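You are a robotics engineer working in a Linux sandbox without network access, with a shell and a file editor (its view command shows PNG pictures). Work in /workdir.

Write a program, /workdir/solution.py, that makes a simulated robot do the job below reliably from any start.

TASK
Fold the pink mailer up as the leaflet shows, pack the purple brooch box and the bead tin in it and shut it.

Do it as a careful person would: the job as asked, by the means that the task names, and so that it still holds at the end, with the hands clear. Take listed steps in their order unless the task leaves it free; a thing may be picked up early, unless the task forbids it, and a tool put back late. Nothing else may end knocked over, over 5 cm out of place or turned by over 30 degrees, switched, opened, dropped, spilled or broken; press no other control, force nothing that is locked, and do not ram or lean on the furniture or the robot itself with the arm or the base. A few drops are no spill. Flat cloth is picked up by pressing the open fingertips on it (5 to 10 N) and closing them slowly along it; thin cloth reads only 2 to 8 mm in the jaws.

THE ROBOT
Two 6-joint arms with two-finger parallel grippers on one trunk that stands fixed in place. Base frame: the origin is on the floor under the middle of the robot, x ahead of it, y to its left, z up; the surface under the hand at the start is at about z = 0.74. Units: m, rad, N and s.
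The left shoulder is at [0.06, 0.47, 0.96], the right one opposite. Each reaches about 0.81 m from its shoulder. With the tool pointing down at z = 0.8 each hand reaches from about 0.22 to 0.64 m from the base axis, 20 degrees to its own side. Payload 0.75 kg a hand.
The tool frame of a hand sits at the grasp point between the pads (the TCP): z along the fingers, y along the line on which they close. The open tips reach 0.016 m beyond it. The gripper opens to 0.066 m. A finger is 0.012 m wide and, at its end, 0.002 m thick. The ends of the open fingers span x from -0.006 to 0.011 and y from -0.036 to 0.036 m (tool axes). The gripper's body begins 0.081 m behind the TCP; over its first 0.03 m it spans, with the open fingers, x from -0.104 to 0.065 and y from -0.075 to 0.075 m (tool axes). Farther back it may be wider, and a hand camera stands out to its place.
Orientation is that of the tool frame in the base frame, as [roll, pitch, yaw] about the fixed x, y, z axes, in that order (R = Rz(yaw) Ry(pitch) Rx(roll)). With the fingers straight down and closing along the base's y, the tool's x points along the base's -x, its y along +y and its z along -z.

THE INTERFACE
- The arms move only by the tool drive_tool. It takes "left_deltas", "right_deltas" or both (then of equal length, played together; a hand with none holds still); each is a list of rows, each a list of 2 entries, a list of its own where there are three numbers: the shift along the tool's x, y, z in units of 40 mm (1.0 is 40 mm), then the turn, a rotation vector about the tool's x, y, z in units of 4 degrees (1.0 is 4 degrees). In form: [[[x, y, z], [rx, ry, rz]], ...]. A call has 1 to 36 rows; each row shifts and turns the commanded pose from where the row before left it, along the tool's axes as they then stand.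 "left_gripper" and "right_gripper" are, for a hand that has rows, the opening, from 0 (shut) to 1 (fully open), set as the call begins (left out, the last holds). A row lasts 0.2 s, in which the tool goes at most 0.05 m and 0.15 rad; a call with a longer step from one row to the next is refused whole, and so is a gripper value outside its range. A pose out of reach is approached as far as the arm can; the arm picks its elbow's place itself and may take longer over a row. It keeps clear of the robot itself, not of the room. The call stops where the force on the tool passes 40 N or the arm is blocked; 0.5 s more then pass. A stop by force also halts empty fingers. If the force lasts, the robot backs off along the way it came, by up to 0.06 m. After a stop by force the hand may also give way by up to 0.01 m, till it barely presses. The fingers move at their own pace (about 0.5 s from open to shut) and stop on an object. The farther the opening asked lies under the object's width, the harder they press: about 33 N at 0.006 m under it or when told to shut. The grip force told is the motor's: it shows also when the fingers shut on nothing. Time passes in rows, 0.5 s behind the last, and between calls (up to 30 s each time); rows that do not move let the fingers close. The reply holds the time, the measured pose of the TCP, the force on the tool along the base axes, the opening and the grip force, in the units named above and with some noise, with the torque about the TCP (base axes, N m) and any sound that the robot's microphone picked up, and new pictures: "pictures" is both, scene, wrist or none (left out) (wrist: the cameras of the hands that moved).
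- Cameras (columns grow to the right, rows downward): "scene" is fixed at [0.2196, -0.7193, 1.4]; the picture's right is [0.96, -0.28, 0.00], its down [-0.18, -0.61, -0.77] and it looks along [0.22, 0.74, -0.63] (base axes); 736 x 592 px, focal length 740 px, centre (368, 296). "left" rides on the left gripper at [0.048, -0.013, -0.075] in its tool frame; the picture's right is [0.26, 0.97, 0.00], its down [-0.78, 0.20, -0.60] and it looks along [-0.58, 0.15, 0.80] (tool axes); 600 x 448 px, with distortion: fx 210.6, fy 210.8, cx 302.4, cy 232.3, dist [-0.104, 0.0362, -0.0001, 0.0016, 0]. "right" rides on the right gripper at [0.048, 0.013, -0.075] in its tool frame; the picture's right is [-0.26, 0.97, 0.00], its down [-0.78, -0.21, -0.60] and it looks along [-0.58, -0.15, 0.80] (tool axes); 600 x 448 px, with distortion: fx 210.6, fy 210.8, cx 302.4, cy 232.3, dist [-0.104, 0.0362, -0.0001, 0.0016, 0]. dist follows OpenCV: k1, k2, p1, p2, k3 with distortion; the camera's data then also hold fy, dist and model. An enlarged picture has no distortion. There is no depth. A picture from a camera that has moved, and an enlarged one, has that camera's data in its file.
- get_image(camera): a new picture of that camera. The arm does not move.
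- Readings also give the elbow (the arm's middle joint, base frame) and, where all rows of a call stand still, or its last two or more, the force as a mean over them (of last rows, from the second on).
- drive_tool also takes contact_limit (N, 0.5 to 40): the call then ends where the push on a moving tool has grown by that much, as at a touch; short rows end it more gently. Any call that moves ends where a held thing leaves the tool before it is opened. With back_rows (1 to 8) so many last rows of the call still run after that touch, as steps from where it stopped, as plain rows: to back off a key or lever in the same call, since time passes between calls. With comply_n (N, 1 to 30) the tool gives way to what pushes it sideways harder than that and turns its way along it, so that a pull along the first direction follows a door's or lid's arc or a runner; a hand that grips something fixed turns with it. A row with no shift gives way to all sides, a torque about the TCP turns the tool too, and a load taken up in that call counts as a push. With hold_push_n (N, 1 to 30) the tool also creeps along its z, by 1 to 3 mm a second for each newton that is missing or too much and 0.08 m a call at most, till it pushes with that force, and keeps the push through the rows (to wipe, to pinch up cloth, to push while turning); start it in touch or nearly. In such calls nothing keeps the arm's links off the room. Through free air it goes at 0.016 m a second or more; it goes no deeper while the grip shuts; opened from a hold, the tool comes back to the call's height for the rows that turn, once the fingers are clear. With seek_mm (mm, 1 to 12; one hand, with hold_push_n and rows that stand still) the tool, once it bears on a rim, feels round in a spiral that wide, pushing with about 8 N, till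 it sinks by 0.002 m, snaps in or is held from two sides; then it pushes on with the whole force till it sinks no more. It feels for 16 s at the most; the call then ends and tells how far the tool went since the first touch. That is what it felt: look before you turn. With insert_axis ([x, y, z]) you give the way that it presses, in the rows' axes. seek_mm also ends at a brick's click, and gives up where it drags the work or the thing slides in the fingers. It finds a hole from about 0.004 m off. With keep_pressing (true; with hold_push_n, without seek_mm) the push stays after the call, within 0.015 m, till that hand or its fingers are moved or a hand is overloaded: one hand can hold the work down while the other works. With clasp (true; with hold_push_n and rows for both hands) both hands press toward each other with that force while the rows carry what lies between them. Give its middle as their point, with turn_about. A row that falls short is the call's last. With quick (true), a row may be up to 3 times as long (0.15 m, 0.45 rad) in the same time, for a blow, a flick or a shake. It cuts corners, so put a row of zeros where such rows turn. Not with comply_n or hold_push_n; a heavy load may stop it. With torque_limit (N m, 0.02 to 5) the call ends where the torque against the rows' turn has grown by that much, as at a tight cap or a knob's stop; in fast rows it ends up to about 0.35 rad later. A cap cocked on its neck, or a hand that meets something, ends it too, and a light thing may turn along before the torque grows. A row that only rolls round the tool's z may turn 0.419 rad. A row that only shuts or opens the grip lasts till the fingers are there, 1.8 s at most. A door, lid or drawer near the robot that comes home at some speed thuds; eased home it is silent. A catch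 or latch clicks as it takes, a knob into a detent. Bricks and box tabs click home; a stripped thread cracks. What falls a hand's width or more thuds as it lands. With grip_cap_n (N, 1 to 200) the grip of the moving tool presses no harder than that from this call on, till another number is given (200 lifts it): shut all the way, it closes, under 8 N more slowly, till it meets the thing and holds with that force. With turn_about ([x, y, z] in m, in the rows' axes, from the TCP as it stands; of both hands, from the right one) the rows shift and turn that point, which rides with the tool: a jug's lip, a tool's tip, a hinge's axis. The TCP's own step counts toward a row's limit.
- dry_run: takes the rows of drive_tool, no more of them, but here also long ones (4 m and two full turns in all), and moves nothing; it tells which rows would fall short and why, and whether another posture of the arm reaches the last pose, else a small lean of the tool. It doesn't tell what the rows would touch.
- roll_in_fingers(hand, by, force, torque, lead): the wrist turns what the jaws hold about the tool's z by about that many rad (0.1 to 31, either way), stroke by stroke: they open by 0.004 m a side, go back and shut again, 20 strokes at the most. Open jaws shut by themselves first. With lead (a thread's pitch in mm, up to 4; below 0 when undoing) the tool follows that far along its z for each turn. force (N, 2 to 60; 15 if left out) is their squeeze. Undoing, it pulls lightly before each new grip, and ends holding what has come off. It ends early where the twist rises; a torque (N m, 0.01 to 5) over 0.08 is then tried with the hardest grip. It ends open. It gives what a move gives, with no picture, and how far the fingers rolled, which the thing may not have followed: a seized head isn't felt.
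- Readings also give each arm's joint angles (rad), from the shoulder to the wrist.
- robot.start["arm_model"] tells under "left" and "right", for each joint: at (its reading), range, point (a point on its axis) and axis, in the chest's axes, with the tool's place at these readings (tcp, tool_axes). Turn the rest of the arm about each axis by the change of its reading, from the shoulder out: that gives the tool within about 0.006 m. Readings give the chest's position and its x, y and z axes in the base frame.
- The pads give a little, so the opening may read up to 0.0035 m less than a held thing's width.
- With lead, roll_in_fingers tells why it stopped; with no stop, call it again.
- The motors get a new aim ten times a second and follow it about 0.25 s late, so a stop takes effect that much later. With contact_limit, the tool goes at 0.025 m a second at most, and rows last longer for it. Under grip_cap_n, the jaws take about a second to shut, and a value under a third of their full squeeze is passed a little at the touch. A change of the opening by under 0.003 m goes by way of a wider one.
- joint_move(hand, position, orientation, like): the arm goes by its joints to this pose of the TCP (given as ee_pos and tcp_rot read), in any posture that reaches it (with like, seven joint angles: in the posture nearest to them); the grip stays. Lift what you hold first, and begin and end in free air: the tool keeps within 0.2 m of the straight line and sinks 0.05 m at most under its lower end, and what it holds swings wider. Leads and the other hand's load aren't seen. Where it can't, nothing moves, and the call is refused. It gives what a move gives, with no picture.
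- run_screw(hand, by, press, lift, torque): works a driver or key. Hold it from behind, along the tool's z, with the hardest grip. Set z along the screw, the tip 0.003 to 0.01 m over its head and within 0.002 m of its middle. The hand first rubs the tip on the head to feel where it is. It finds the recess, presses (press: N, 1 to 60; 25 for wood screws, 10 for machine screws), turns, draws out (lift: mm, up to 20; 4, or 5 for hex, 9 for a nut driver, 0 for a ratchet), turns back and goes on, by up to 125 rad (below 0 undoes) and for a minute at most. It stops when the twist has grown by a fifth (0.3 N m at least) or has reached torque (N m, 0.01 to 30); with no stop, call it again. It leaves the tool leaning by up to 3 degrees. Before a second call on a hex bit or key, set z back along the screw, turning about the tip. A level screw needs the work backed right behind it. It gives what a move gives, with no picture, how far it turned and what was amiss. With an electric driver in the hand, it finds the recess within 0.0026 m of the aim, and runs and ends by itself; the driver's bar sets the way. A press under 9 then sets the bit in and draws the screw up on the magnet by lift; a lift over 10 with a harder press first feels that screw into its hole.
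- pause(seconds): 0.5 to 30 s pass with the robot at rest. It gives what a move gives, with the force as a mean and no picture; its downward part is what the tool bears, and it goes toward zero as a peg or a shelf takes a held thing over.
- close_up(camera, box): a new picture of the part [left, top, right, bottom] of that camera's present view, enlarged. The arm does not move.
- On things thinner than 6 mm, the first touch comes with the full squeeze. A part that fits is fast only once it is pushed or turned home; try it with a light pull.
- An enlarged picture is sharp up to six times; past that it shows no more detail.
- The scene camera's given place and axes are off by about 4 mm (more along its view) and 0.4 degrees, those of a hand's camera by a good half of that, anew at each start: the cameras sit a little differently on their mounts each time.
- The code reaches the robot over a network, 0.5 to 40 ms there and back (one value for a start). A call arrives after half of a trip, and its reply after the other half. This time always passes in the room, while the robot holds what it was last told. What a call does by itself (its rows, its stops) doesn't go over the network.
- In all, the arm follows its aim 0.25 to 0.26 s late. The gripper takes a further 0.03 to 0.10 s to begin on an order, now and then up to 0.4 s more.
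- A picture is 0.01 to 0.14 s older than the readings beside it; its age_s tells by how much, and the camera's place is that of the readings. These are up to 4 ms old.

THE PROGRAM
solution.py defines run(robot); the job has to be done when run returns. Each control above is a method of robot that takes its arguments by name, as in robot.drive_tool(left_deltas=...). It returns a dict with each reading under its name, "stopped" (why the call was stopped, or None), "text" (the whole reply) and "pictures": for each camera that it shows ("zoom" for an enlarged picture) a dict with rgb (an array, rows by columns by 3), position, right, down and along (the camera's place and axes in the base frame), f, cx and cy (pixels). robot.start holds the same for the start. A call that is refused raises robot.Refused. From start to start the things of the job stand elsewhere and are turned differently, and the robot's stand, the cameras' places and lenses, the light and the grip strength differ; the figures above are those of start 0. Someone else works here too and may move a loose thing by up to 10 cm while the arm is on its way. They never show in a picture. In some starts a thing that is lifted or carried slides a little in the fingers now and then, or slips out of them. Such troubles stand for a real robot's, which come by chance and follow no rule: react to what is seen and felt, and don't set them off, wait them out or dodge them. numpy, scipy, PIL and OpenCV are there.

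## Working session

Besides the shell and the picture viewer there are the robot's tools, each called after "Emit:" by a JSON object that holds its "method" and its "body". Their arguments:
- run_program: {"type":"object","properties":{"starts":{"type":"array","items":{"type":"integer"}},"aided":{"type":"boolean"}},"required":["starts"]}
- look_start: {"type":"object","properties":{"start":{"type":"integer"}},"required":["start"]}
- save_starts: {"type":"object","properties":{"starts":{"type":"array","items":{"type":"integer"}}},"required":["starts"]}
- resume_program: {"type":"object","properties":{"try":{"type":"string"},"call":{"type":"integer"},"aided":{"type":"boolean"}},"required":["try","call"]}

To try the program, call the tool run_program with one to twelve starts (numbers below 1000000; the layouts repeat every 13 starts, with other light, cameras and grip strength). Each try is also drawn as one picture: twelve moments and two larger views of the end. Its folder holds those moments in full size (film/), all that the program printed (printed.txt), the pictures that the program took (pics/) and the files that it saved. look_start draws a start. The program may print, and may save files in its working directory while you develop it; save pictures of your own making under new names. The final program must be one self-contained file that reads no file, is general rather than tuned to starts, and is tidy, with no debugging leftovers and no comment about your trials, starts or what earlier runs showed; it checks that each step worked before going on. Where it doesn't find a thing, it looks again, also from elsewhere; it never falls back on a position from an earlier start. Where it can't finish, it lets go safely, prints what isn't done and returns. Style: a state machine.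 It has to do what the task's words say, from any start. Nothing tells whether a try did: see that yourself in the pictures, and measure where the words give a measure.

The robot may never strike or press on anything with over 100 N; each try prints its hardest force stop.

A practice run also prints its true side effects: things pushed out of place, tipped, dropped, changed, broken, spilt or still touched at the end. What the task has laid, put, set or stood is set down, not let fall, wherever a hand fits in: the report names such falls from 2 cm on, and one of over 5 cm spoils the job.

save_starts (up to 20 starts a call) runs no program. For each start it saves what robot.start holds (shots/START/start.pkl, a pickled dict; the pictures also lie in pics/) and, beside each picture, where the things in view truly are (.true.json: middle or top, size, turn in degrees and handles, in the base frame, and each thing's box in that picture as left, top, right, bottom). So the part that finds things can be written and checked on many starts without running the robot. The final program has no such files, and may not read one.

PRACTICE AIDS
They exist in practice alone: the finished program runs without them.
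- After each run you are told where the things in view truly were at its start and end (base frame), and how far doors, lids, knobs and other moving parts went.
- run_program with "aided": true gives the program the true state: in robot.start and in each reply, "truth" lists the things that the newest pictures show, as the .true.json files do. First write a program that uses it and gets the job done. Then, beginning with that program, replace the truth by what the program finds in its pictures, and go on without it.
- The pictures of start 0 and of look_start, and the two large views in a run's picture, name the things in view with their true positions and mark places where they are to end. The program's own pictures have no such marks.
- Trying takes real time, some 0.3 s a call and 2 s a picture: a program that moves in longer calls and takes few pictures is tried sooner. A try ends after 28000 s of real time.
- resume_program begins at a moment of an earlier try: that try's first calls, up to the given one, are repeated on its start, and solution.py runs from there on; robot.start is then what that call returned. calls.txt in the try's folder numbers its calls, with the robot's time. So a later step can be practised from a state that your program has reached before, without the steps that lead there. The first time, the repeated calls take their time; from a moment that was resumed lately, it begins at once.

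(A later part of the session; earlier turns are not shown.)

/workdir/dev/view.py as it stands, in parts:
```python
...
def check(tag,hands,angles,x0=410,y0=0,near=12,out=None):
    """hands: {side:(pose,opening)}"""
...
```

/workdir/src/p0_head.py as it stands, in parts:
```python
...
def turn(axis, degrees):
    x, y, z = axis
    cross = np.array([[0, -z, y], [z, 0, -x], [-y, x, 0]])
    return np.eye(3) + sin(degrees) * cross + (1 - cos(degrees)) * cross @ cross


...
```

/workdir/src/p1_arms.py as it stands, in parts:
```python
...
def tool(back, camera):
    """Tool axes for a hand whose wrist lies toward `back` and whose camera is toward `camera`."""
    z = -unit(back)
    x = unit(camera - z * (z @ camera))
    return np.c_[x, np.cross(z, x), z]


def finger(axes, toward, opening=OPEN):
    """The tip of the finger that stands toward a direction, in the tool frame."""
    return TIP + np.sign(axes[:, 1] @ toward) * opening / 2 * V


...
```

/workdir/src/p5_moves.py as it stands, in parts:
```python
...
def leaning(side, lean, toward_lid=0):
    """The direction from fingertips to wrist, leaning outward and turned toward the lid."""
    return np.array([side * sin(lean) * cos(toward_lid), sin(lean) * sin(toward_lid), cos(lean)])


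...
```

```bash
cd /workdir; cat src/p2_mailer.py src/p5_moves.py src/p6_steps.py; cat solution.py
```

```text
# ---------------------------------------------------------------- the mailer

CARD = 2.8
HALF_WIDTH, HALF_DEPTH, WALL = 98.3, 61.5, 61.0
EAR_ROOT, EAR_TIP = 95.0, 152.6
TOP_ROOT, INNER_ROOT, INNER_TIP = 159.3, 166.2, 225.3
LID_ROOT, TUCK_ROOT, TUCK_TIP = 122.7, 241.8, 296.3
WING_ROOT, WING_TIP = 86.5, 139.3


def mirrored(half):
    return half + [(-u, v) for u, v in half[::-1]]


def panels():
    """Each panel's parent, a point of its crease, the way it lies from there, and its outline."""
    table = {
        "floor": (None, (0, 0), V, mirrored([(HALF_WIDTH, -HALF_DEPTH), (HALF_WIDTH, HALF_DEPTH)])),
        "front": ("floor", (0, -HALF_DEPTH), -V,
                  mirrored([(4, -112), (9, -116), (11, -121.8), (EAR_ROOT, -121.8), (EAR_ROOT, -HALF_DEPTH)])),
        "back": ("floor", (0, HALF_DEPTH), V, mirrored([(EAR_ROOT, HALF_DEPTH), (EAR_ROOT, LID_ROOT)])),
        "lid": ("back", (0, LID_ROOT), V, mirrored([(WING_ROOT, LID_ROOT), (WING_ROOT, TUCK_ROOT)])),
        "tuck": ("lid", (0, TUCK_ROOT), V,
                 mirrored([(82.6, TUCK_ROOT), (83, 274.5), (81, 283), (76, 290), (69, 295), (61, TUCK_TIP)])),
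    }
    ear = [(EAR_ROOT, 64), (EAR_TIP, 68.6), (EAR_TIP, 104.1), (128, 117.5), (EAR_ROOT, 119.6)]
    halves = {
        "wing": ("lid", WING_ROOT, [(WING_ROOT, 124.5), (96, 126.3), (104.6, 130.8), (113.4, 138), (122, 147.8),
                                    (130.5, 161.2), (WING_TIP, 175.5), (WING_TIP, 217), (WING_ROOT, 234.8)]),
        "back ear": ("back", EAR_ROOT, ear),
        "front ear": ("front", EAR_ROOT, [(u, -v) for u, v in ear]),
        "outer": ("floor", HALF_WIDTH, [(HALF_WIDTH, -62.3), (TOP_ROOT, -62.3), (TOP_ROOT, 62.3), (HALF_WIDTH, 62.3)]),
        "top": ("outer", TOP_ROOT, [(TOP_ROOT, -58.7), (INNER_ROOT, -58.3), (INNER_ROOT, 58.3), (TOP_ROOT, 58.7)]),
        "inner": ("top", INNER_ROOT, [(INNER_ROOT, -58.3), (INNER_TIP, -55.4), (INNER_TIP, 55.4), (INNER_ROOT, 58.3)]),
    }
    for side in SIDES:
        for name, (parent, root, outline) in halves.items():
            table[name, side] = ((parent, side) if parent in halves else parent, (side * root, 0), side * U,
                                 [(side * u, v) for u, v in outline])
    return table


PANELS = panels()
CREASES = [name for name in PANELS if name != "floor"]


def folded(angles):
    """The pose of each panel in the mailer's frame; a panel's own frame is that of the flat blank."""
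    poses = {}
    for name, (parent, root, way, _) in PANELS.items():
        if parent is None:
            poses[name] = np.eye(4)
        else:
            poses[name] = poses[parent] @ about(np.r_[root, CARD / 2], np.cross(way, Z), angles.get(name, 0))
    return poses


# ---------------------------------------------------------------- ways of handling card

NO_PUSH = np.zeros(3)
WORK_PLACE = 410.0


def leaning(side, lean, toward_lid=0):
    """The direction from fingertips to wrist, leaning outward and turned toward the lid."""
    return np.array([side * sin(lean) * cos(toward_lid), sin(lean) * sin(toward_lid), cos(lean)])


def sweep(start, end, step=15):
    return np.linspace(start, end, int(np.ceil(abs(end - start) / step)) + 1)[1:]


class Folder:
    """The moves that the steps of the job are made of."""

    def __init__(self, robot):
        self.arms = Arms(robot)
        self.angles = {name: 0.0 for name in CREASES}

    def tip(self, side, tip=TIP):
        return apply(self.arms.reached(side), tip)

    def shift(self, side, by, **options):
        return self.arms.move({side: place(by) @ self.arms.wanted(side)}, **options)

    def rise(self, *sides, height=90):
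        """Lets go of any push and takes the fingertips straight up."""
        poses = {side: self.arms.wanted(side) for side in sides}
        paths = {side: place(Z * max(0, height - apply(pose, TIP)[2])) @ pose for side, pose in poses.items()}
        self.arms.move(paths, step=30, push={side: NO_PUSH for side in sides})

    def land(self, side, spot, axes, level, tip=TIP):
        """Comes down on a surface at about this level and tells where it was met."""
        self.arms.move({side: at((*spot, level + 7), axes, tip)}, push={side: NO_PUSH})
        self.arms.move({side: at((*spot, level - 1), axes, tip)}, step=4, push={side: -4 * Z}, stay=1)
        return self.tip(side, tip)[2]

    def hold(self, side, spot, back, force=18, opening=0, height=80):
        """Pins the mailer to the table with the fingertips."""
        axes = tool(back, Z)
        self.arms.travel({side: at((*spot, height), axes)}, grip={side: opening})
        level = self.land(side, spot, axes, CARD + 2.5)
        self.arms.move({side: at((*spot, level), axes)}, push={side: -force * Z}, stay=2)

    def pry(self, side, root, way, length, camera, force=7, top=22, shorten=0):
        """Lifts a flat flap by the friction of a fingertip on its edge, till it keeps a little of the bend."""
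        axes = tool(way * sin(6) + Z * cos(6), camera)
        tip = finger(axes, way)
        outside = root + way * (length + 3.5)
        self.arms.travel({side: at(outside + 80 * Z, axes, tip)}, grip={side: OPEN})
        level = self.land(side, outside[:2], axes, 1.5, tip) - 0.6

        def on_arc(angle, radius=length - shorten):
            return at(root + radius * (way * cos(angle) + Z * sin(angle)) + level * Z, axes, tip)

        self.arms.move({side: on_arc(0)}, push={side: -force * way - 2 * Z}, stay=3)
        self.arms.move({side: [on_arc(angle) for angle in sweep(0, top, 6)]}, step=14,
                       push={side: -force * (way * cos(top / 2) + Z * sin(top / 2))})
        self.note('pried')
        self.arms.wait(4)
        self.arms.move({side: on_arc(top, length + 14)}, push={side: NO_PUSH}, stay=1)

    def scoop(self, side, root, way, length, axes, depth=13):
        """Slides the lower finger under a raised edge; gives the poses that carry it round the crease."""
        tip = finger(axes, way)
        outside = root + way * (length + 7)
        self.arms.travel({side: at(outside + 45 * Z + 8 * way, axes, tip)}, grip={side: OPEN})
        level = self.land(side, outside[:2], axes, 2.5, tip)

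        def on_arc(angle, radius=length - depth):
            return at(root + radius * (way * cos(angle) + Z * sin(angle)) + level * Z, axes, tip)

        self.arms.move({side: on_arc(0)}, step=4, push={side: -2 * way})
        return on_arc


# ---------------------------------------------------------------- the steps of the job

class Job(Folder):

    def aside(self, *sides):
        """Takes hands out of the way, to where their cameras see the mailer."""
        poses = {side: at((side * 185, -75, 190), tool(leaning(side, 30, -20), Z)) for side in sides}
        self.arms.travel(poses, grip={side: OPEN for side in sides})

    def slide_to(self, goal, spots, force=8):
        """Drags the mailer under both hands to a pose on the table."""
        arms = self.arms
        for side in SIDES:
            self.hold(side, spots[side], leaning(side, 22), force)
        start, held = arms.frame, {side: arms.wanted(side) for side in SIDES}
        shares = sweep(0, 1, 0.25)
        if DRY: arms.frame = goal; arms.move(held); return self.rise(*SIDES)
        arms.move({side: [inverse(start) @ blend(start, goal, share) @ held[side] for share in shares] for side in SIDES},
                  step=10, swing=3, stay=1)
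        arms.frame = goal
        self.rise(*SIDES)

    def take_wing(self):
        """Gets the jaws round the lid's left wing."""
        arms, root, length = self.arms, np.array([-WING_ROOT, 198, 0]), WING_TIP - WING_ROOT
        self.hold(RIGHT, (60, 198), leaning(RIGHT, 35))
        self.pry(LEFT, root, -U, length, -V)
        self.rise(LEFT, height=60)
        on_arc = self.scoop(LEFT, root, -U, length, tool(leaning(LEFT, 48), V))
        arms.move({LEFT: [on_arc(15), on_arc(30)]}, step=6, push={LEFT: NO_PUSH})
        self.angles["wing", LEFT] = 34
        arms.move({LEFT: self.on_wing(0, 0, 36, 30)}, grip={LEFT: 26})
        arms.move({LEFT: self.on_wing(0, 0, 36)}, grip={LEFT: 0}, stay=3)
        self.note('gripped')
        self.rise(RIGHT, height=30)

    @staticmethod
    def on_wing(wall, lid, wing, depth=18):
        pose = folded({"back": wall, "lid": lid, ("wing", LEFT): wing})["wing", LEFT]
        return pose @ at((-WING_ROOT - depth, 198, CARD / 2), tool((-cos(10), sin(10), 0), V))

    def crease_back(self, top=162):
        """Swings the lid over by its wing, so far that the back wall stands upright when let go."""
        arms = self.arms

        def swung(wall):
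            lid = np.interp(wall, (60, 110, top), (0, -15, -18))
            return self.on_wing(wall, lid, np.interp(wall, (0, 80, 120, top), (36, 8, 0, -20)))

        def swing(start, end, push):
            for wall in sweep(start, end, 10) if DRY else ():
                self.angles.update({"back": wall, "lid": np.interp(wall, (60, 110, top), (0, -15, -18)), ("wing", LEFT): np.interp(wall, (0, 80, 120, top), (36, 8, 0, -20))})
                arms.move({LEFT: swung(wall)}, step=40, swing=12)
            if not DRY:
                arms.move({LEFT: [swung(wall) for wall in sweep(start, end, 10)]}, step=12, push={LEFT: push})

        self.hold(RIGHT, (-10, -42), leaning(RIGHT, 24, 0), height=30)
        swing(0, 60, -2 * V + Z)
        swing(60, 108, -3 * V - Z)
        arms.move({LEFT: swung(110)}, push={LEFT: -3 * V - 5 * Z}, stay=2)
        self.rise(RIGHT, height=12)
        self.note('free')
        self.shift(RIGHT, (220, -15, 90))
        swing(110, 130, -2 * V - 5 * Z)
        swing(130, top, -V - 8 * Z)
        arms.wait(7)
        self.note('top')
        swing(top, 95, NO_PUSH)
        arms.move({LEFT: swung(95)}, grip={LEFT: 40}, stay=2)
        arms.move({LEFT: self.on_wing(95, -10, 5, 85)})
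        self.angles.update({"back": 88, "lid": 0, ("wing", LEFT): 5})

    def crease_front(self, top=152):
        arms, length = self.arms, 60.3
        self.hold(RIGHT, (20, -15), leaning(RIGHT, 35, 0))
        self.pry(LEFT, np.array([-35, -HALF_DEPTH, 0]), -V, length, U)
        self.angles["front"] = 7
        self.rise(LEFT, height=50)
        self.rise(RIGHT, height=25)
        self.note('set')
        self.hold(RIGHT, (75, 2), leaning(RIGHT, 42, -4), height=25)
        axes = tool(leaning(LEFT, 35, -65), turn(Z, -25) @ U)
        on_arc = self.scoop(LEFT, np.array([22, -HALF_DEPTH, 0]), -V, length, axes, depth=10)
        self.note('under')
        arms.move({LEFT: [on_arc(angle) for angle in sweep(0, 60, 10)]}, step=7, push={LEFT: Z + V})
        self.note('60')
        arms.move({LEFT: [on_arc(angle) for angle in sweep(60, 110)]}, step=8, push={LEFT: 3 * V})
        self.note('110')
        arms.move({LEFT: [on_arc(angle) for angle in sweep(110, top, 10)]}, step=8, push={LEFT: 2 * V - 4 * Z})
        self.note('top')
        arms.wait(7)
        arms.move({LEFT: [on_arc(angle) for angle in sweep(top, 70)]}, step=10, push={LEFT: NO_PUSH})
        self.angles["front"] = 88
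        self.rise(LEFT, RIGHT, height=90)
import sys
sys.path.insert(0,'/workdir/dev')
from dev import *
def run(robot):
    j=begin(robot,'/workdir/runs/025_start11/a.pkl')
    j.crease_back(); j.aside(*SIDES); j.look(); j.save('a')
    j.slide_to(on_table(415,0,-90),{s:(s*75,-25) for s in SIDES}); j.aside(*SIDES); j.look(); j.save('b')
    j.crease_front(); j.aside(*SIDES); j.look(); j.save('c')
```

```bash
cd /workdir; cat dev/lib.py dev/dev.py dev/dry.py dev/fake.py dev/view.py
```

```text
"""dev loader: executes the parts in one namespace"""
import glob,pickle,sys,time
for _f in sorted(glob.glob('/workdir/src/p*.py')):
    exec(compile(open(_f).read(),_f,'exec'))
np.set_printoptions(precision=1, suppress=True, linewidth=200)
DRY='dry' in sys.argv[0]
from lib import *
import os
def short(n): return ''.join(w[0] for w in n.split()[2:])
KEY={'bw':'back','fw':'front','l':'lid','tf':'tuck'}
for s,c in((-1,'l'),(1,'r')):
    for k,n in(('lw','wing'),('be','back ear'),('fe','front ear'),('ow','outer'),('wt','top'),('iw','inner')): KEY[c+k]=(n,s)
class Count:
    def __init__(s,robot,n): s.r=robot; s.n=n; s.start=robot.start; s.Refused=getattr(robot,'Refused',Exception)
    def __getattr__(s,k):
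        def f(**kw):
            s.n+=1; r=getattr(s.r,k)(**kw)
            if r.get('stopped'): print(f'[{s.n}] STOPPED',r['stopped'])
            for l in r['text'].split('\n'):
                if k in('drive_tool','pause') and not any(w in l for w in('clock','_ee_pos','tcp_rot','force','torque:','width','joint','elbow','chest','truth','stops so far')) and l.strip(): print(f'   [{s.n}]>>',l[:160])
            return r
        return f
def truth(job,tag,cams=('scene','left','right')):
    rb=job.arms.robot; A={}; T={}; pics={}
    for c in cams:
        r=rb.get_image(camera=c); p=r['pictures'][c]; pics[c]=p
        for t in r.get('truth',[]):
            T[t['name']]=t
            if 'now' in t: A[short(t['name'])]=t['now']
        im=p['rgb'][...,::-1].copy(); cv2.putText(im,f'{rb.n} {tag}',(5,22),0,0.7,(0,255,255),2); cv2.imwrite(f's{rb.n:03d}.jpg',im)
    r=job.arms.reading
    v=job.arms.frame[:3,1]; ax={short(k):np.array(t['axis']) for k,t in T.items() if 'axis' in t}
    def via(keys,sg):
        for k in keys:
            if k in ax:
                a=ax[k]*(-1 if k[0]=='r' else 1)*sg
                return np.degrees(np.arctan2(a[2],a@v*sg))
    for k,keys,sg in(('bw',('lbe','rbe'),1),('fw',('lfe','rfe'),-1)):
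        if k not in A and via(keys,sg) is not None: A[k]=via(keys,sg)
    if 'l' not in A and 'bw' in A and via(('llw','rlw'),1) is not None: A['l']=wrap(via(('llw','rlw'),1)-A['bw'])
    m=T.get('pink mailer'); o=f'[{rb.n} {r["clock"]:.0f}s] {tag}:'
    if m: o+=f" M={m['centre'][0]*1000:.0f},{m['centre'][1]*1000:.0f},{m['yaw']:.0f}"+(f" tilt{m['tilt']}" if m.get('tilt') else '')
    o+=''.join(f' {k}={v:.0f}' for k,v in sorted(A.items()) if abs(v)>1.5)
    return o,T,A,pics
class Dev(Job):
    cams=('scene',)
    def note(s,tag,cams=None):
        o,T,A,_=truth(s,tag,cams or s.cams)
        for side in SIDES:
            p=s.tip(side); w=apply(s.arms.wanted(side),TIP)
            if p[2]<150 or np.linalg.norm(p-w)>3: o+=f' |{NAME[side][0]} {p.round(0)} e{(p-w).round(1)} w{s.arms.width(side):.0f}'
        print(o)
    def look(s,tag='look'):
        o,T,A,pics=truth(s,tag); print(o); s.things=T
        pickle.dump(dict(pics=pics,reading={k:v for k,v in s.arms.reading.items() if k!='pictures'},T=T,A=A,frame=s.arms.frame,angles=dict(s.angles)),open(f'look{s.arms.robot.n:03d}.pkl','wb'))
        if 'pink mailer' in T:
            m=T['pink mailer']; s.arms.frame=on_table(m['centre'][0]*1000,m['centre'][1]*1000,m['yaw'])
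        s.angles.update({KEY[k]:v for k,v in A.items()})
    def save(s,name):
        a=s.arms; keep=a.robot,a.reading; s.n=a.robot.n; a.robot=a.reading=None
        pickle.dump(s.__dict__,open(name+'.pkl','wb')); a.robot,a.reading=keep; print('SAVED',name,'call',s.n)
def begin(robot,path=None,cls=Dev):
    if path:
        j=cls.__new__(cls); j.__dict__=pickle.load(open(path,'rb')); j.arms.robot=Count(robot,j.n); j.arms.reading=robot.start; return j
    j=cls(Count(robot,0))
    for s,off,xy in((-1,[0.45,-0.12,-0.28,0.37,-1.33,-0.89],[-3.4,1.0,0]),(1,[0.21,-0.13,0.25,-0.78,-0.46,1.22],[-1.7,-0.9,0])):
        j.arms.hands[s].offsets=np.radians(off); j.arms.hands[s].shift=np.array(xy)
    return j
import sys,json,runpy
sys.path.insert(0,'/workdir/dev')
import dev,fake
from fake import *
class D(Dry):
    def save(s,n): print('--',n,f'{s.arms.robot.t:.0f}s')
def begin(robot,path=None,cls=None):
    j=dry(304); j.__class__=D; f=j.arms.robot
    j.things={t['name']:t for t in json.load(open('/workdir/shots/11/pics/000_scene.true.json'))['things']}
    if path:
        o=pickle.load(open(path,'rb')); j.angles=o['angles']; j.arms.frame=o['arms'].frame
        for k in o:
            if k not in('arms','angles'): setattr(j,k,o[k])
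        for s in SIDES: j.arms.hands[s].__dict__.update(o['arms'].hands[s].__dict__)
        j.arms.reading=f.read()
    global J; J=j
    return j
dev.begin=begin
try: runpy.run_path(sys.argv[1] if len(sys.argv)>1 else '/workdir/solution.py')['run'](None)
finally:
    if J.arms.robot.out: save(J.arms.robot.out)
print('total',round(J.arms.robot.t),'s',J.arms.robot.n,'calls')
from view import *
import view
class Fake:
    """follows the wanted joints exactly and reports what the hands come near"""
    def __init__(s): s.start=START; s.n=0; s.t=0; s.w={-1:66,1:66}; s.rows={-1:[],1:[]}; s.pts={}; s.out=[]
    def read(s):
        r={'stopped':None,'text':'','clock':s.t}
        for side,h in s.job.arms.hands.items():
            P=h.chain(h.joints)[0]; q=np.zeros(7); q[JOINTS]=h.joints; n=NAME[side]
            r.update({n+'_ee_pos':P[:3,3]/1000,n+'_tcp_rot':Rotation.from_matrix(P[:3,:3]).as_euler('xyz'),n+'_joint angles':q,n+'_width':s.w[side]/1000})
        return r
    def pause(s,seconds): s.t+=seconds; s.n+=1; return s.read()
    def drive_tool(s,**kw):
        s.n+=1; job=s.job; M=job.arms.frame; T={n:cKDTree(p) for n,p in panelpts(job.angles).items()}; near={}; n=0; Q={}
        def rec(k,d,lim=7):
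            if d<lim: near[k]=min(d,near.get(k,99))
        for side in SIDES:
            rows=kw.get(NAME[side]+'_deltas',[]); n=max(n,len(rows))
            if NAME[side]+'_gripper' in kw: s.w[side]=66*kw[NAME[side]+'_gripper']
            for a,b in rows:
                if np.linalg.norm(a)*40>50 or np.linalg.norm(b)*4>8.59: print('ROW TOO LONG',s.n,side,rows.index([a,b]),len(rows),np.array(a)*40,np.array(b)*4)
            Q[side]=s.rows[side]; s.rows[side]=[]
        HP={side:handpts(s.w[side]) for side in SIDES}
        for i in range(max(map(len,Q.values()))):
            W={}
            for side in SIDES:
                h=job.arms.hands[side]; q=Q[side][i] if Q[side] else h.joints; P=inverse(M)@h.pose(q); c='LR'[side>0]
                W[side]={k:apply(P,p) for k,p in HP[side].items()}
                if not Q[side]: continue
                rec(c+' pitch',np.degrees(abs(q[4])),18); rec(c+' limit',np.degrees(min((q-h.limits[:,0]).min(),(h.limits[:,1]-q).min())),6); rec(c+' elbow',np.degrees(q[2]),42)
                for k,p in W[side].items():
                    for nn,t in T.items():
                        if k=='finger' and abs(job.angles.get(nn,0))<3 and t.data[:,2].max()<4: continue
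                        rec(f'{c}{k}/{nm(nn)}',t.query(p,distance_upper_bound=12)[0].min()-1.4)
                    if k!='finger': rec(f'{c}{k}/table',p[:,2].min())
                    w_=apply(M,p); rec(f'{c}{k}/platform',np.hypot(np.maximum(w_[:,0]-178,0),np.maximum(w_[:,2]-833,0)).min(),12)
                    rec(f'{c}{k}/leaflet',(600+(w_[:,2]-740)*0.6-w_[:,0]).min(),10)
            rec('hands',cKDTree(np.vstack(list(W[-1].values()))).query(np.vstack(list(W[1].values())),distance_upper_bound=30)[0].min(),20)
        s.t+=0.2*n+0.5
        if near:
            f=sys._getframe(); L=[]
            while f:
                if 'p6_' in f.f_code.co_filename or 'p5_' in f.f_code.co_filename: L.append(f'{f.f_code.co_name}:{f.f_lineno}')
                f=f.f_back
            print(f'{s.t:.0f}s','>'.join(L[::-1][:2]),' '.join(f'{k}={v:.0f}' for k,v in near.items()))
        return s.read()
class Dry(Job):
    def note(s,tag,cams=None): pass
    def look(s,tag=''): pass
    def land(s,side,spot,axes,level,tip=TIP): super().land(side,spot,axes,level,tip); return level
    def draw(s,tag,**angles):
        a=s.arms; check(tag,{k:(a.wanted(k),a.robot.w[k]) for k in SIDES},{**s.angles,**angles.get('a',{})},a.frame[0,3],a.frame[1,3],out=a.robot.out)
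def dry(x0,angles={}):
    f=Fake(); j=Dry(f); f.job=j; j.arms.frame=on_table(x0,0,-90); j.angles.update(angles)
    for side,h in j.arms.hands.items():
        def row(q,F,h=h,side=side): f.rows[side].append(q); return Hand.aim_at(h,q,F)
        h.aim_at=row
    return j
from lib import *
from scipy.spatial import cKDTree
def boxpts(lo,hi,s=6):
    g=np.stack(np.meshgrid(*[np.linspace(a,b,max(2,int((b-a)/s)+1)) for a,b in zip(lo,hi)]),-1).reshape(-1,3)
    return g[np.any((g==lo)|(g==hi),1)]
def handpts(w):
    F=[]
    for d in np.arange(0,76,2.5):
        for s in(1,-1):
            xs=np.linspace(max(-4-d*.36,-28),min(8+d*.36,30),7)
            for y in (w/2+d*.087,w/2+2+d*.384): F+=[(x,s*y,16-d) for x in xs]
    G=[boxpts((-15,s*(w/2+22)-12,-81),(15,s*(w/2+22)+12,-60)) for s in(1,-1)]
    return dict(finger=np.array(F),root=np.vstack(G),rail=boxpts((-20,-72,-105),(20,72,-81)),cam=boxpts((25,-25,-112),(65,25,-78)),
      brk=np.vstack([boxpts((-115,-24,-148),(-65,24,-98)),boxpts((-65,-12,-125),(-20,12,-105))]),body=boxpts((-25,-25,-215),(25,25,-105)))
def panelpts(angles,s=3):
    P=folded(angles); out={}
    for n,(_,_,_,o) in PANELS.items():
        o=np.array(o,'f4'); lo,hi=o.min(0),o.max(0)
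        if n not in _c:
            g=np.stack(np.meshgrid(np.arange(lo[0],hi[0],s),np.arange(lo[1],hi[1],s)),-1).reshape(-1,2)
            g=[p for p in g if cv2.pointPolygonTest(o,(float(p[0]),float(p[1])),False)>=0]
            for a,b in zip(o,np.roll(o,1,0)): g+=list(np.linspace(a,b,int(np.linalg.norm(a-b)/s)+2))
            _c[n]=np.c_[np.array(g),np.full(len(g),1.4)]
        out[n]=apply(P[n],_c[n])
    return out
_c={}
START=pickle.load(open('/workdir/shots/11/start.pkl','rb'))
HS={s:Hand(s,START) for s in SIDES}
def nm(n): return n if isinstance(n,str) else f'{"LR"[n[1]>0]}{n[0]}'
def check(tag,hands,angles,x0=410,y0=0,near=12,out=None):
    """hands: {side:(pose,opening)}"""
    M=on_table(x0,y0,-90); PP=panelpts(angles); T={n:cKDTree(p) for n,p in PP.items()}; W={}; msg=[]
    for s,(pose,w) in hands.items():
        H={k:apply(pose,p) for k,p in handpts(w).items()}; h=HS[s]
        try:
            q=h.invert(M@pose,USUAL_JOINTS); ql=np.degrees(q).round(0).astype(int)
            bad=np.any(q<h.limits[:,0]+.05)|np.any(q>h.limits[:,1]-.05)
            ax,o,pts=np.eye(3),np.zeros(3),[]
            for p,a,an in zip(h.points,h.axes,np.degrees(q-h.zero)):
                pts.append(ax@p+o); sw=turn(a,an); o,ax=o+ax@(p-sw@p),ax@sw
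            pts=apply(inverse(M),pts); wr=apply(pose,(0,0,-200))
            line=np.linspace(pts[2],wr,30); H['arm']=np.vstack([line+25*d for d in np.r_[np.eye(3),-np.eye(3)]])
            msg.append(f'{NAME[s]} q={ql.tolist()}{" LIMIT" if bad else ""} reach={np.linalg.norm(wr-pts[1]):.0f}')
        except Trouble: msg.append(f'{NAME[s]} UNREACHABLE')
        W[s]=H; c=[]
        for k,p in H.items():
            for n,t in T.items():
                d=t.query(p,distance_upper_bound=near+2)[0].min()-1.4
                if d<near: c.append(f'{k}/{nm(n)}={d:.0f}')
            if p[:,2].min()<near and k!='finger': c.append(f'{k}/table={p[:,2].min():.0f}')
            w_=apply(M,p); d=np.hypot(np.maximum(w_[:,0]-178,0),np.maximum(w_[:,2]-833,0)).min()
            if d<near+5: c.append(f'{k}/platform={d:.0f}')
        msg.append(' '.join(c)+f' maxx={max(apply(M,p)[:,0].max() for p in H.values()):.0f}')
    if len(W)==2:
        best=min((cKDTree(p).query(q)[0].min(),a,b) for a,p in W[-1].items() for b,q in W[1].items()); msg.append(f'hands {best[0]:.0f} {best[1]}/{best[2]}')
    print(tag,'|',' | '.join(msg))
    if out is not None:
        ims=[]
        for R,c in((np.array([[1,0,0],[0,-1,0],[0,0,1]]),(300,250)),(np.array([[1,0,0],[0,0,-1],[0,-1,0]]),(300,350)),(np.array([[0,1,0],[0,0,-1],[1,0,0]]),(300,350))):
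            im=np.full((400,600,3),255,'u1'); A=[(p,(200-20*(i%4),150-25*(i%3),250)) for i,p in enumerate(PP.values())]
            A+=[(p,(200,60,0) if s<0 else (0,130,0)) for s,H in W.items() for p in H.values()]
            A.append((boxpts((-300,178-x0-60,85),(300,178-x0,93),10),(0,0,0)))
            P=np.vstack([p for p,_ in A])@R.T; C=np.vstack([np.tile(c_,(len(p),1)) for p,c_ in A])
            for i in np.argsort(P[:,2]): cv2.circle(im,(int(P[i,0]+c[0]),int(P[i,1]+c[1])),1,tuple(int(x) for x in C[i]),-1)
            cv2.putText(im,tag,(5,15),0,0.5,(0,0,0)); ims.append(im)
        out.append(np.hstack(ims))
def save(out,f='/workdir/v/a.png'): cv2.imwrite(f,np.vstack(out))
```

```bash
cd /workdir; ls runs/025_start11 runs/025_start11/* | head -80; cat mont.py; nproc; free -g
```

```text
runs/025_start11/a.pkl
runs/025_start11/b.pkl
runs/025_start11/calls.txt
runs/025_start11/film.png
runs/025_start11/look060.pkl
runs/025_start11/printed.txt
runs/025_start11/s021.jpg
runs/025_start11/s032.jpg
runs/025_start11/s039.jpg
runs/025_start11/s041.jpg
runs/025_start11/s043.jpg
runs/025_start11/s045.jpg
runs/025_start11/s048.jpg
runs/025_start11/s050.jpg
runs/025_start11/s052.jpg
runs/025_start11/s054.jpg
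runs/025_start11/s058.jpg
runs/025_start11/s059.jpg
runs/025_start11/s060.jpg
runs/025_start11/solution.py

runs/025_start11:
a.pkl
b.pkl
calls.txt
film
film.png
look060.pkl
pics
printed.txt
s021.jpg
s032.jpg
s039.jpg
s041.jpg
s043.jpg
s045.jpg
s048.jpg
s050.jpg
s052.jpg
s054.jpg
s058.jpg
s059.jpg
s060.jpg
solution.py

runs/025_start11/film:
00_0s.png
01_12s.png
02_24s.png
03_29s.png
04_42s.png
05_49s.png
06_61s.png
07_62s.png
08_68s.png
09_76s.png
10_87s.png
11_87s.png

runs/025_start11/pics:
027_scene.json
027_scene.png
041_scene.json
041_scene.png
049_scene.json
049_scene.png
051_scene.json
051_scene.png
053_scene.json
053_scene.png
055_scene.json
055_scene.png
058_scene.json
058_scene.png
060_scene.json
060_scene.png
063_scene.json
063_scene.png
065_scene.json
065_scene.png
import sys
from PIL import Image
out=sys.argv[1]; cols=int(sys.argv[2]); W=int(sys.argv[3]); fs=sys.argv[4:]
ims=[Image.open(f).convert('RGB') for f in fs]
ims=[i.resize((W,int(i.height*W/i.width)),Image.LANCZOS) for i in ims]
H=max(i.height for i in ims); rows=(len(ims)+cols-1)//cols
M=Image.new('RGB',(W*cols,H*rows))
for k,im in enumerate(ims): M.paste(im,((k%cols)*W,(k//cols)*H))
M.save(out)
2
               total        used        free      shared  buff/cache   available
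Mem:               3           0           3           0           0           3
Swap:              0           0           0
```

View /workdir/start0/pics/000_scene.png

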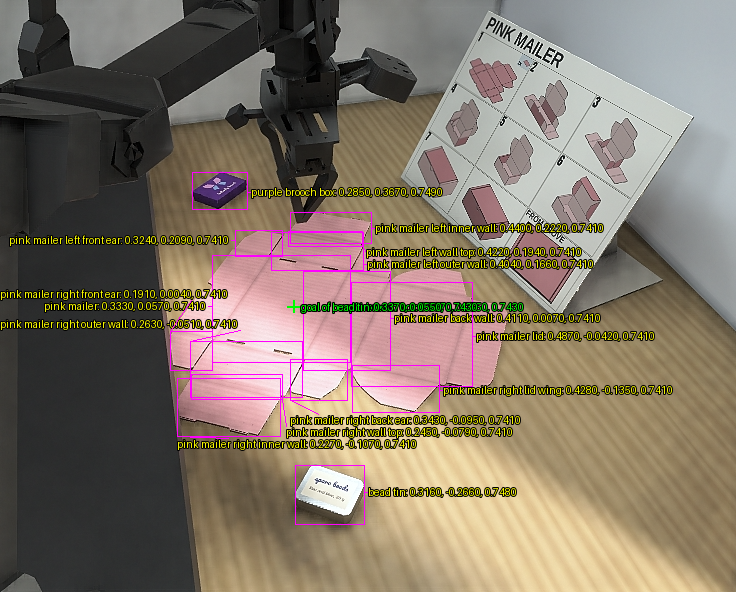

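```bash
cd /workdir; cat > dev/c6.py <<'E'
from view import *
ang={'back':88,'front':7}
out=[]
for u in (-22,0,22):
  for lean,az in ((35,-65),(35,-50),(30,-90),(40,-45)):
    for cam in (-U,turn(Z,-25)@-U,turn(Z,25)@-U):
        axes=tool(leaning(LEFT,lean,az),cam); tip=finger(axes,-V)
        check(f'u{u} lean{lean} az{az} cam{cam.round(1)}',{LEFT:(at((u,-129,2.5),axes,tip),66),RIGHT:(at((75,2,5),tool(leaning(RIGHT,42,-4),Z)),0)},ang,415)
E
python3 dev/c6.py | cut -c1-260
```

```text
u-22 lean35 az-65 cam[-1. -0. -0.] | left q=[70, 37, 103, -61, 28, 28] reach=423 | finger/front=8 rail/platform=9 maxx=344 | right q=[36, 42, 101, 78, 32, 62] reach=431 | finger/floor=-1 finger/Router=7 rail/Rwing=5 brk/table=11 maxx=485 | hands 115 finger/fin
u-22 lean35 az-65 cam[-0.9  0.4  0. ] | left q=[71, 38, 100, -58, 29, 6] reach=432 | finger/front=6 rail/platform=7 brk/platform=10 maxx=339 | right q=[36, 42, 101, 78, 32, 62] reach=431 | finger/floor=-1 finger/Router=7 rail/Rwing=5 brk/table=11 maxx=485 | ha
u-22 lean35 az-65 cam[-0.9 -0.4  0. ] | left q=[70, 36, 106, -65, 27, 56] reach=411 | finger/front=6 rail/platform=9 maxx=343 | right q=[36, 42, 101, 78, 32, 62] reach=431 | finger/floor=-1 finger/Router=7 rail/Rwing=5 brk/table=11 maxx=485 | hands 119 brk/cam
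u-22 lean35 az-50 cam[-1. -0. -0.] | left q=[67, 35, 108, -69, 16, 35] reach=404 | finger/front=8 rail/platform=17 maxx=347 | right q=[36, 42, 101, 78, 32, 62] reach=431 | finger/floor=-1 finger/Router=7 rail/Rwing=5 brk/table=11 maxx=485 | hands 113 finger/fi
u-22 lean35 az-50 cam[-0.9  0.4  0. ] | left q=[68, 35, 105, -65, 17, 10] reach=413 | finger/front=6 rail/platform=15 maxx=342 | right q=[36, 42, 101, 78, 32, 62] reach=431 | finger/floor=-1 finger/Router=7 rail/Rwing=5 brk/table=11 maxx=485 | hands 102 finger
u-22 lean35 az-50 cam[-0.9 -0.4  0. ] | left q=[66, 34, 110, -78, 15, 70] reach=392 | finger/front=6 rail/platform=17 maxx=346 | right q=[36, 42, 101, 78, 32, 62] reach=431 | finger/floor=-1 finger/Router=7 rail/Rwing=5 brk/table=11 maxx=485 | hands 123 brk/ca
u-22 lean30 az-90 cam[-1. -0. -0.] | left q=[72, 42, 88, -41, 47, 10] reach=474 | finger/front=8 rail/platform=14 maxx=345 | right q=[36, 42, 101, 78, 32, 62] reach=431 | finger/floor=-1 finger/Router=7 rail/Rwing=5 brk/table=11 maxx=485 | hands 78 brk/rail
u-22 lean30 az-90 cam[-0.9  0.4  0. ] | left q=[73, 44, 85, -40, 49, -13] reach=484 | finger/front=6 rail/platform=9 brk/platform=13 maxx=343 | right q=[36, 42, 101, 78, 32, 62] reach=431 | finger/floor=-1 finger/Router=7 rail/Rwing=5 brk/table=11 maxx=485 | h
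u-22 lean30 az-90 cam[-0.9 -0.4  0. ] | left q=[72, 41, 92, -42, 45, 33] reach=461 | finger/front=6 rail/platform=10 maxx=343 | right q=[36, 42, 101, 78, 32, 62] reach=431 | finger/floor=-1 finger/Router=7 rail/Rwing=5 brk/table=11 maxx=485 | hands 83 brk/rail
u-22 lean40 az-45 cam[-1. -0. -0.] | left q=[66, 34, 112, -107, 14, 71] reach=386 | finger/front=8 rail/platform=14 maxx=346 | right q=[36, 42, 101, 78, 32, 62] reach=431 | finger/floor=-1 finger/Router=7 rail/Rwing=5 brk/table=11 maxx=485 | hands 115 finger/f
u-22 lean40 az-45 cam[-0.9  0.4  0. ] | left q=[67, 35, 110, -99, 14, 43] reach=394 | finger/front=6 rail/platform=13 maxx=338 | right q=[36, 42, 101, 78, 32, 62] reach=431 | finger/floor=-1 finger/Router=7 rail/Rwing=5 brk/table=11 maxx=485 | hands 105 finger
u-22 lean40 az-45 cam[-0.9 -0.4  0. ] | left q=[65, 34, 115, -118, 15, 109] reach=375 | finger/front=6 rail/platform=16 maxx=346 | right q=[36, 42, 101, 78, 32, 62] reach=431 | finger/floor=-1 finger/Router=7 rail/Rwing=5 brk/table=11 maxx=485 | hands 135 fing
u0 lean35 az-65 cam[-1. -0. -0.] | left q=[71, 39, 97, -56, 30, 24] reach=443 | finger/front=9 rail/platform=9 maxx=344 | right q=[36, 42, 101, 78, 32, 62] reach=431 | finger/floor=-1 finger/Router=7 rail/Rwing=5 brk/table=11 maxx=485 | hands 97 finger/finger
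u0 lean35 az-65 cam[-0.9  0.4  0. ] | left q=[72, 40, 94, -54, 31, 1] reach=453 | finger/front=7 rail/platform=7 brk/platform=10 maxx=339 | right q=[36, 42, 101, 78, 32, 62] reach=431 | finger/floor=-1 finger/Router=7 rail/Rwing=5 brk/table=11 maxx=485 | hands
u0 lean35 az-65 cam[-0.9 -0.4  0. ] | left q=[71, 38, 100, -59, 29, 51] reach=431 | finger/front=8 rail/platform=9 maxx=343 | right q=[36, 42, 101, 78, 32, 62] reach=431 | finger/floor=-1 finger/Router=7 rail/Rwing=5 brk/table=11 maxx=485 | hands 107 brk/rail
u0 lean35 az-50 cam[-1. -0. -0.] | left q=[68, 37, 102, -61, 18, 28] reach=424 | finger/front=9 rail/platform=17 maxx=347 | right q=[36, 42, 101, 78, 32, 62] reach=431 | finger/floor=-1 finger/Router=7 rail/Rwing=5 brk/table=11 maxx=485 | hands 96 finger/finge
u0 lean35 az-50 cam[-0.9  0.4  0. ] | left q=[69, 38, 100, -57, 19, 3] reach=433 | finger/front=6 rail/platform=15 maxx=342 | right q=[36, 42, 101, 78, 32, 62] reach=431 | finger/floor=-1 finger/Router=7 rail/Rwing=5 brk/table=11 maxx=485 | hands 86 finger/fin
u0 lean35 az-50 cam[-0.9 -0.4  0. ] | left q=[67, 37, 105, -68, 16, 60] reach=412 | finger/front=8 rail/platform=17 maxx=346 | right q=[36, 42, 101, 78, 32, 62] reach=431 | finger/floor=-1 finger/Router=7 rail/Rwing=5 brk/table=11 maxx=485 | hands 111 brk/cam
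u0 lean30 az-90 cam[-1. -0. -0.] | left q=[73, 46, 82, -39, 50, 7] reach=495 | finger/front=9 rail/platform=14 maxx=345 | right q=[36, 42, 101, 78, 32, 62] reach=431 | finger/floor=-1 finger/Router=7 rail/Rwing=5 brk/table=11 maxx=485 | hands 69 brk/rail
u0 lean30 az-90 cam[-0.9  0.4  0. ] | left q=[73, 47, 78, -38, 52, -15] reach=505 | finger/front=7 rail/platform=9 brk/platform=13 maxx=343 | right q=[36, 42, 101, 78, 32, 62] reach=431 | finger/floor=-1 finger/Router=7 rail/Rwing=5 brk/table=11 maxx=485 | han
u0 lean30 az-90 cam[-0.9 -0.4  0. ] | left q=[72, 44, 86, -40, 48, 31] reach=482 | finger/front=7 rail/platform=10 maxx=343 | right q=[36, 42, 101, 78, 32, 62] reach=431 | finger/floor=-1 finger/Router=7 rail/Rwing=5 brk/table=11 maxx=485 | hands 70 brk/rail
u0 lean40 az-45 cam[-1. -0. -0.] | left q=[67, 36, 107, -94, 14, 59] reach=406 | finger/front=9 rail/platform=14 maxx=346 | right q=[36, 42, 101, 78, 32, 62] reach=431 | finger/floor=-1 finger/Router=7 rail/Rwing=5 brk/table=11 maxx=485 | hands 97 finger/finge
u0 lean40 az-45 cam[-0.9  0.4  0. ] | left q=[69, 37, 105, -87, 15, 32] reach=414 | finger/front=6 rail/platform=13 maxx=338 | right q=[36, 42, 101, 78, 32, 62] reach=431 | finger/floor=-1 finger/Router=7 rail/Rwing=5 brk/table=11 maxx=485 | hands 89 finger/fi
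u0 lean40 az-45 cam[-0.9 -0.4  0. ] | left q=[66, 36, 110, -106, 14, 98] reach=395 | finger/front=8 rail/platform=16 maxx=346 | right q=[36, 42, 101, 78, 32, 62] reach=431 | finger/floor=-1 finger/Router=7 rail/Rwing=5 brk/table=11 maxx=485 | hands 117 finger/
u22 lean35 az-65 cam[-1. -0. -0.] | left q=[72, 42, 91, -52, 32, 20] reach=464 | finger/front=8 rail/platform=9 maxx=344 | right q=[36, 42, 101, 78, 32, 62] reach=431 | finger/floor=-1 finger/Router=7 rail/Rwing=5 brk/table=11 maxx=485 | hands 81 finger/finger
u22 lean35 az-65 cam[-0.9  0.4  0. ] | left q=[73, 43, 88, -50, 34, -3] reach=474 | finger/front=6 rail/platform=7 brk/platform=10 maxx=339 | right q=[36, 42, 101, 78, 32, 62] reach=431 | finger/floor=-1 finger/Router=7 rail/Rwing=5 brk/table=11 maxx=485 | han
u22 lean35 az-65 cam[-0.9 -0.4  0. ] | left q=[72, 41, 95, -55, 31, 46] reach=452 | finger/front=6 rail/platform=9 maxx=343 | right q=[36, 42, 101, 78, 32, 62] reach=431 | finger/floor=-1 finger/Router=7 rail/Rwing=5 brk/table=11 maxx=485 | hands 93 brk/rail
u22 lean35 az-50 cam[-1. -0. -0.] | left q=[69, 40, 97, -54, 20, 21] reach=445 | finger/front=8 rail/platform=17 maxx=347 | right q=[36, 42, 101, 78, 32, 62] reach=431 | finger/floor=-1 finger/Router=7 rail/Rwing=5 brk/table=11 maxx=485 | hands 79 finger/finge
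u22 lean35 az-50 cam[-0.9  0.4  0. ] | left q=[70, 41, 94, -51, 22, -3] reach=454 | finger/front=6 rail/platform=15 maxx=342 | right q=[36, 42, 101, 78, 32, 62] reach=431 | finger/floor=-1 finger/Router=7 rail/Rwing=5 brk/table=11 maxx=485 | hands 71 finger/ra
u22 lean35 az-50 cam[-0.9 -0.4  0. ] | left q=[68, 39, 100, -60, 18, 53] reach=433 | finger/front=6 rail/platform=17 maxx=346 | right q=[36, 42, 101, 78, 32, 62] reach=431 | finger/floor=-1 finger/Router=7 rail/Rwing=5 brk/table=11 maxx=485 | hands 99 finger/f
u22 lean30 az-90 cam[-1. -0. -0.] | left q=[73, 49, 75, -37, 53, 5] reach=516 | finger/front=8 rail/platform=14 maxx=345 | right q=[36, 42, 101, 78, 32, 62] reach=431 | finger/floor=-1 finger/Router=7 rail/Rwing=5 brk/table=11 maxx=485 | hands 66 brk/rail
u22 lean30 az-90 cam[-0.9  0.4  0. ] | left q=[74, 51, 70, -36, 55, -18] reach=527 | finger/front=6 rail/platform=9 brk/platform=13 maxx=343 | right q=[36, 42, 101, 78, 32, 62] reach=431 | finger/floor=-1 finger/Router=7 rail/Rwing=5 brk/table=11 maxx=485 | ha
u22 lean30 az-90 cam[-0.9 -0.4  0. ] | left q=[73, 47, 79, -38, 51, 29] reach=503 | finger/front=6 rail/platform=10 maxx=343 | right q=[36, 42, 101, 78, 32, 62] reach=431 | finger/floor=-1 finger/Router=7 rail/Rwing=5 brk/table=11 maxx=485 | hands 58 brk/rail
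u22 lean40 az-45 cam[-1. -0. -0.] | left q=[69, 39, 102, -82, 15, 48] reach=427 | finger/front=8 rail/platform=14 maxx=346 | right q=[36, 42, 101, 78, 32, 62] reach=431 | finger/floor=-1 finger/Router=7 rail/Rwing=5 brk/table=11 maxx=485 | hands 81 finger/fing
u22 lean40 az-45 cam[-0.9  0.4  0. ] | left q=[70, 39, 100, -76, 16, 21] reach=435 | finger/front=6 rail/platform=13 maxx=338 | right q=[36, 42, 101, 78, 32, 62] reach=431 | finger/floor=-1 finger/Router=7 rail/Rwing=5 brk/table=11 maxx=485 | hands 76 finger/f
u22 lean40 az-45 cam[-0.9 -0.4  0. ] | left q=[68, 38, 105, -93, 14, 86] reach=415 | finger/front=6 rail/platform=16 maxx=346 | right q=[36, 42, 101, 78, 32, 62] reach=431 | finger/floor=-1 finger/Router=7 rail/Rwing=5 brk/table=11 maxx=485 | hands 99 finger/f
```

```bash
cd /workdir; sed -i 's|axes = tool(leaning(LEFT, 35, -65), turn(Z, -25) @ U)|axes = tool(leaning(LEFT, 33, -62), -U)|; s|self.pry(LEFT, np.array(\[-35, -HALF_DEPTH, 0\]), -V, length, U)|self.pry(LEFT, np.array([-35, -HALF_DEPTH, 0]), -V, length, U)|' src/p6_steps.py; python3 dev/dry.py | cut -c1-200
```

```text
16s crease_back:61>rise:33 Rrail/lid=7
24s crease_back:65>swing:53 Lfinger/platform=11
-- a 44s
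-- b 58s
62s crease_front:75>hold:45 Rrail/lid=6 Rrail/Rwing=6
63s crease_front:75>hold:45 Rrail/lid=6 Rrail/Rwing=6
64s crease_front:75>hold:46 Rrail/lid=6 Rrail/Rwing=6
77s crease_front:79>rise:33 Rrail/lid=7 Rrail/Rwing=6
78s crease_front:81>hold:44 Rrail/Rwing=-0
79s crease_front:81>hold:45 Rrail/Rwing=2
80s crease_front:81>hold:45 Rrail/Rwing=4
81s crease_front:81>hold:46 Rrail/Rwing=5
88s crease_front:83>scoop:71 Lfinger/front=5
89s crease_front:83>scoop:71 Lfinger/front=7
90s crease_front:83>scoop:76 Lfinger/front=-1
93s crease_front:85 Lfinger/front=-1
108s crease_front:94>rise:33 Rrail/Rwing=0
114s aside:8 Rfinger/Rwing=5 Rroot/Rwing=2
-- c 114s
total 114 s 74 calls
```

Emit:
{"method": "resume_program", "body": {"try": "025_start11", "call": 33, "aided": true}}

```text
start 11: the program crashed; ended at 110 s after 40 calls; force stops 1, the hardest at 40 N; side effects: order box is still touched; picture: runs/026_start11/film.png
truly, at the start (base frame, m): pink mailer middle [0.304, 0.0, 0.741], turned -88.0 degrees; purple brooch box middle [0.402, 0.331, 0.749], turned -103.0 degrees; pink mailer inside top [0.308, 0.001, 0.743], turned -88.0 degrees; bead tin middle [0.474, -0.226, 0.748], turned 56.0 degrees; pink mailer right outer wall middle [0.31, -0.128, 0.741], turned to 0.0 degrees (shut 90.0, open 0.0); pink mailer right wall top middle [0.311, -0.162, 0.741], turned to 0.0 degrees (shut 90.0, open 0.0); pink mailer right back ear middle [0.4, -0.118, 0.741], turned to 0.0 degrees (shut 90.0, open 0.0); pink mailer right inner wall middle [0.313, -0.196, 0.741], turned to 0.0 degrees (shut 90.0, open 0.0); pink mailer right front ear middle [0.219, -0.126, 0.741], turned to -0.0 degrees (shut 90.0, open 0.0); pink mailer left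 back ear middle [0.39, 0.126, 0.741], turned to 0.0 degrees (shut 90.0, open 0.0); pink mailer left inner wall middle [0.296, 0.196, 0.741], turned to 0.0 degrees (shut 90.0, open 0.0); pink mailer left wall top middle [0.297, 0.163, 0.741], turned to 0.0 degrees (shut 90.0, open 0.0); pink mailer back wall middle [0.397, 0.004, 0.741], turned to -0.0 degrees (shut 90.0, open 0.0); pink mailer left outer wall middle [0.299, 0.129, 0.741], turned to 0.0 degrees (shut 90.0, open 0.0); pink mailer right lid wing middle [0.493, -0.101, 0.741], turned to 0.0 degrees (shut 90.0, open 0.0); pink mailer front wall middle [0.213, -0.004, 0.741], turned to 0.0 degrees (shut 90.0, open 0.0)
truly, at the end (base frame, m): pink mailer middle [0.308, -0.019, 0.741], turned -84.0 degrees; purple brooch box middle [0.402, 0.331, 0.749], turned -103.0 degrees; pink mailer inside top [0.311, -0.018, 0.743], turned -84.0 degrees; pink mailer front wall middle [0.216, -0.029, 0.742], turned to 0.9 degrees (shut 90.0, open 0.0); pink mailer back wall middle [0.373, -0.012, 0.772], turned to 81.9 degrees (shut 90.0, open 0.0); pink mailer right outer wall middle [0.321, -0.147, 0.742], turned to 0.2 degrees (shut 90.0, open 0.0); pink mailer right front ear middle [0.231, -0.15, 0.742], turned to 0.1 degrees (shut 90.0, open 0.0); pink mailer left front ear middle [0.204, 0.093, 0.743], turned to 1.2 degrees (shut 90.0, open 0.0); pink mailer right back ear middle [0.392, -0.132, 0.77], turned to -12.6 degrees (shut 90.0, open 0.0); pink mailer right wall top middle [0.325, -0.181, 0.742], turned to -0.1 degrees (shut 90.0, open 0.0); pink mailer lid middle [0.384, -0.011, 0.861], turned to 1.8 degrees (shut 90.0, open 0.0); pink mailer left outer wall middle [0.294, 0.109, 0.742], turned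 to 0.1 degrees (shut 90.0, open 0.0); pink mailer right lid wing middle [0.396, -0.12, 0.863], turned to 0.2 degrees (shut 90.0, open 0.0); pink mailer right inner wall middle [0.329, -0.214, 0.742], turned to -0.1 degrees (shut 90.0, open 0.0); pink mailer left back ear middle [0.365, 0.11, 0.77], turned to -12.5 degrees (shut 90.0, open 0.0); pink mailer left lid wing middle [0.371, 0.098, 0.863], turned to 2.8 degrees (shut 90.0, open 0.0)
truly, parts that move: pink mailer right outer wall turns from 90 (shut) to 0 (open) degrees: 0 at the start, 0 to 0.6 on the way, 0.2 at the end; pink mailer right wall top turns from 90 (shut) to 0 (open) degrees: 0 at the start, -0.1 to 0 on the way, -0.1 at the end; pink mailer right back ear turns from 90 (shut) to 0 (open) degrees: 0 at the start, -29.5 to 0.1 on the way, -12.6 at the end; pink mailer right inner wall turns from 90 (shut) to 0 (open) degrees: 0 at the start, -0.1 to 0 on the way, -0.1 at the end; pink mailer right front ear turns from 90 (shut) to 0 (open) degrees: -0 at the start, -0 to 0.1 on the way, 0.1 at the end; pink mailer left back ear turns from 90 (shut) to 0 (open) degrees: 0 at the start, -29.5 to 0.1 on the way, -12.5 at the end; pink mailer left inner wall turns from 90 (shut) to 0 (open) degrees: 0 at the start, -0.1 to 0.4 on the way, 0.3 at the end; pink mailer left wall top turns from 90 (shut) to 0 (open) degrees: 0 at the start, 0 to 0.5 on the way, 0.5 at the end
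[42 62s] free: M=290,-13,-89 bw=96 llw=5 |l [-102.   31.  136.] e[ 2.1 -2.2  2.5] w2 |r [ -8. -44.  12.] e[ 2.1 -1.7 -0.2] w0
[47 76s] top: M=295,-22,-93 tilt2 bw=148 l=8 lbe=-30 llw=-15 low=2 rbe=-30 |l [-101.  -56.   68.] e[ 2.3 -2.3 -1.6] w5 |r [209. -56. 102.] e[-0.7  0.9 -0.1] w0
[54 87s] look: M=299,-23,-85 bw=83 l=2 llw=3 rbe=-13
SAVED a call 54
[63] STOPPED stopped in row 5 (left hand): the force on the tool passed its limit at 40 N (the readings are from after the stop); the commanded pose is now the measured one
[68 102s] look: M=306,-20,-84 bw=82 l=2 lbe=-13 llw=3 rbe=-13
SAVED b call 68
   [73]>> left hand out of reach, approached as far as the arm can: row 8 (row 8: the arm would meet the robot's body; short by 0.004 m and 0.017 rad)
Traceback (most recent call last):
  File "solution.py", line 8, in run
    j.crease_front(); j.aside(*SIDES); j.look(); j.save('c')
    ~~~~~~~~~~~~~~^^
  File "/workdir/src/p6_steps.py", line 76, in crease_front
    self.pry(LEFT, np.array([-35, -HALF_DEPTH, 0]), -V, length, U)
    ~~~~~~~~^^^^^^^^^^^^^^^^^^^^^^^^^^^^^^^^^^^^^^^^^^^^^^^^^^^^^^
  File "/workdir/src/p5_moves.py", line 54, in pry
    level = self.land(side, outside[:2], axes, 1.5, tip) - 0.6
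            ~~~~~~~~~^^^^^^^^^^^^^^^^^^^^^^^^^^^^^^^^^^^
  File "/workdir/src/p5_moves.py", line 37, in land
    self.arms.move({side: at((*spot, level + 7), axes, tip)}, push={side: NO_PUSH})
    ~~~~~~~~~~~~~~^^^^^^^^^^^^^^^^^^^^^^^^^^^^^^^^^^^^^^^^^^^^^^^^^^^^^^^^^^^^^^^^^
  File "/workdir/src/p1_arms.py", line 150, in move
    tracks[side].append(self.hands[side].solve(pose, tracks[side][-1]))
                        ~~~~~~~~~~~~~~~~~~~~~~^^^^^^^^^^^^^^^^^^^^^^^^
  File "/workdir/src/p1_arms.py", line 87, in solve
    raise Trouble(f"the {self.name} arm cannot take the joint angles {np.degrees(joints).round()}")
lib.Trouble: the left arm cannot take the joint angles [ 74.  40.  85.  -8.  56. 175.]
```

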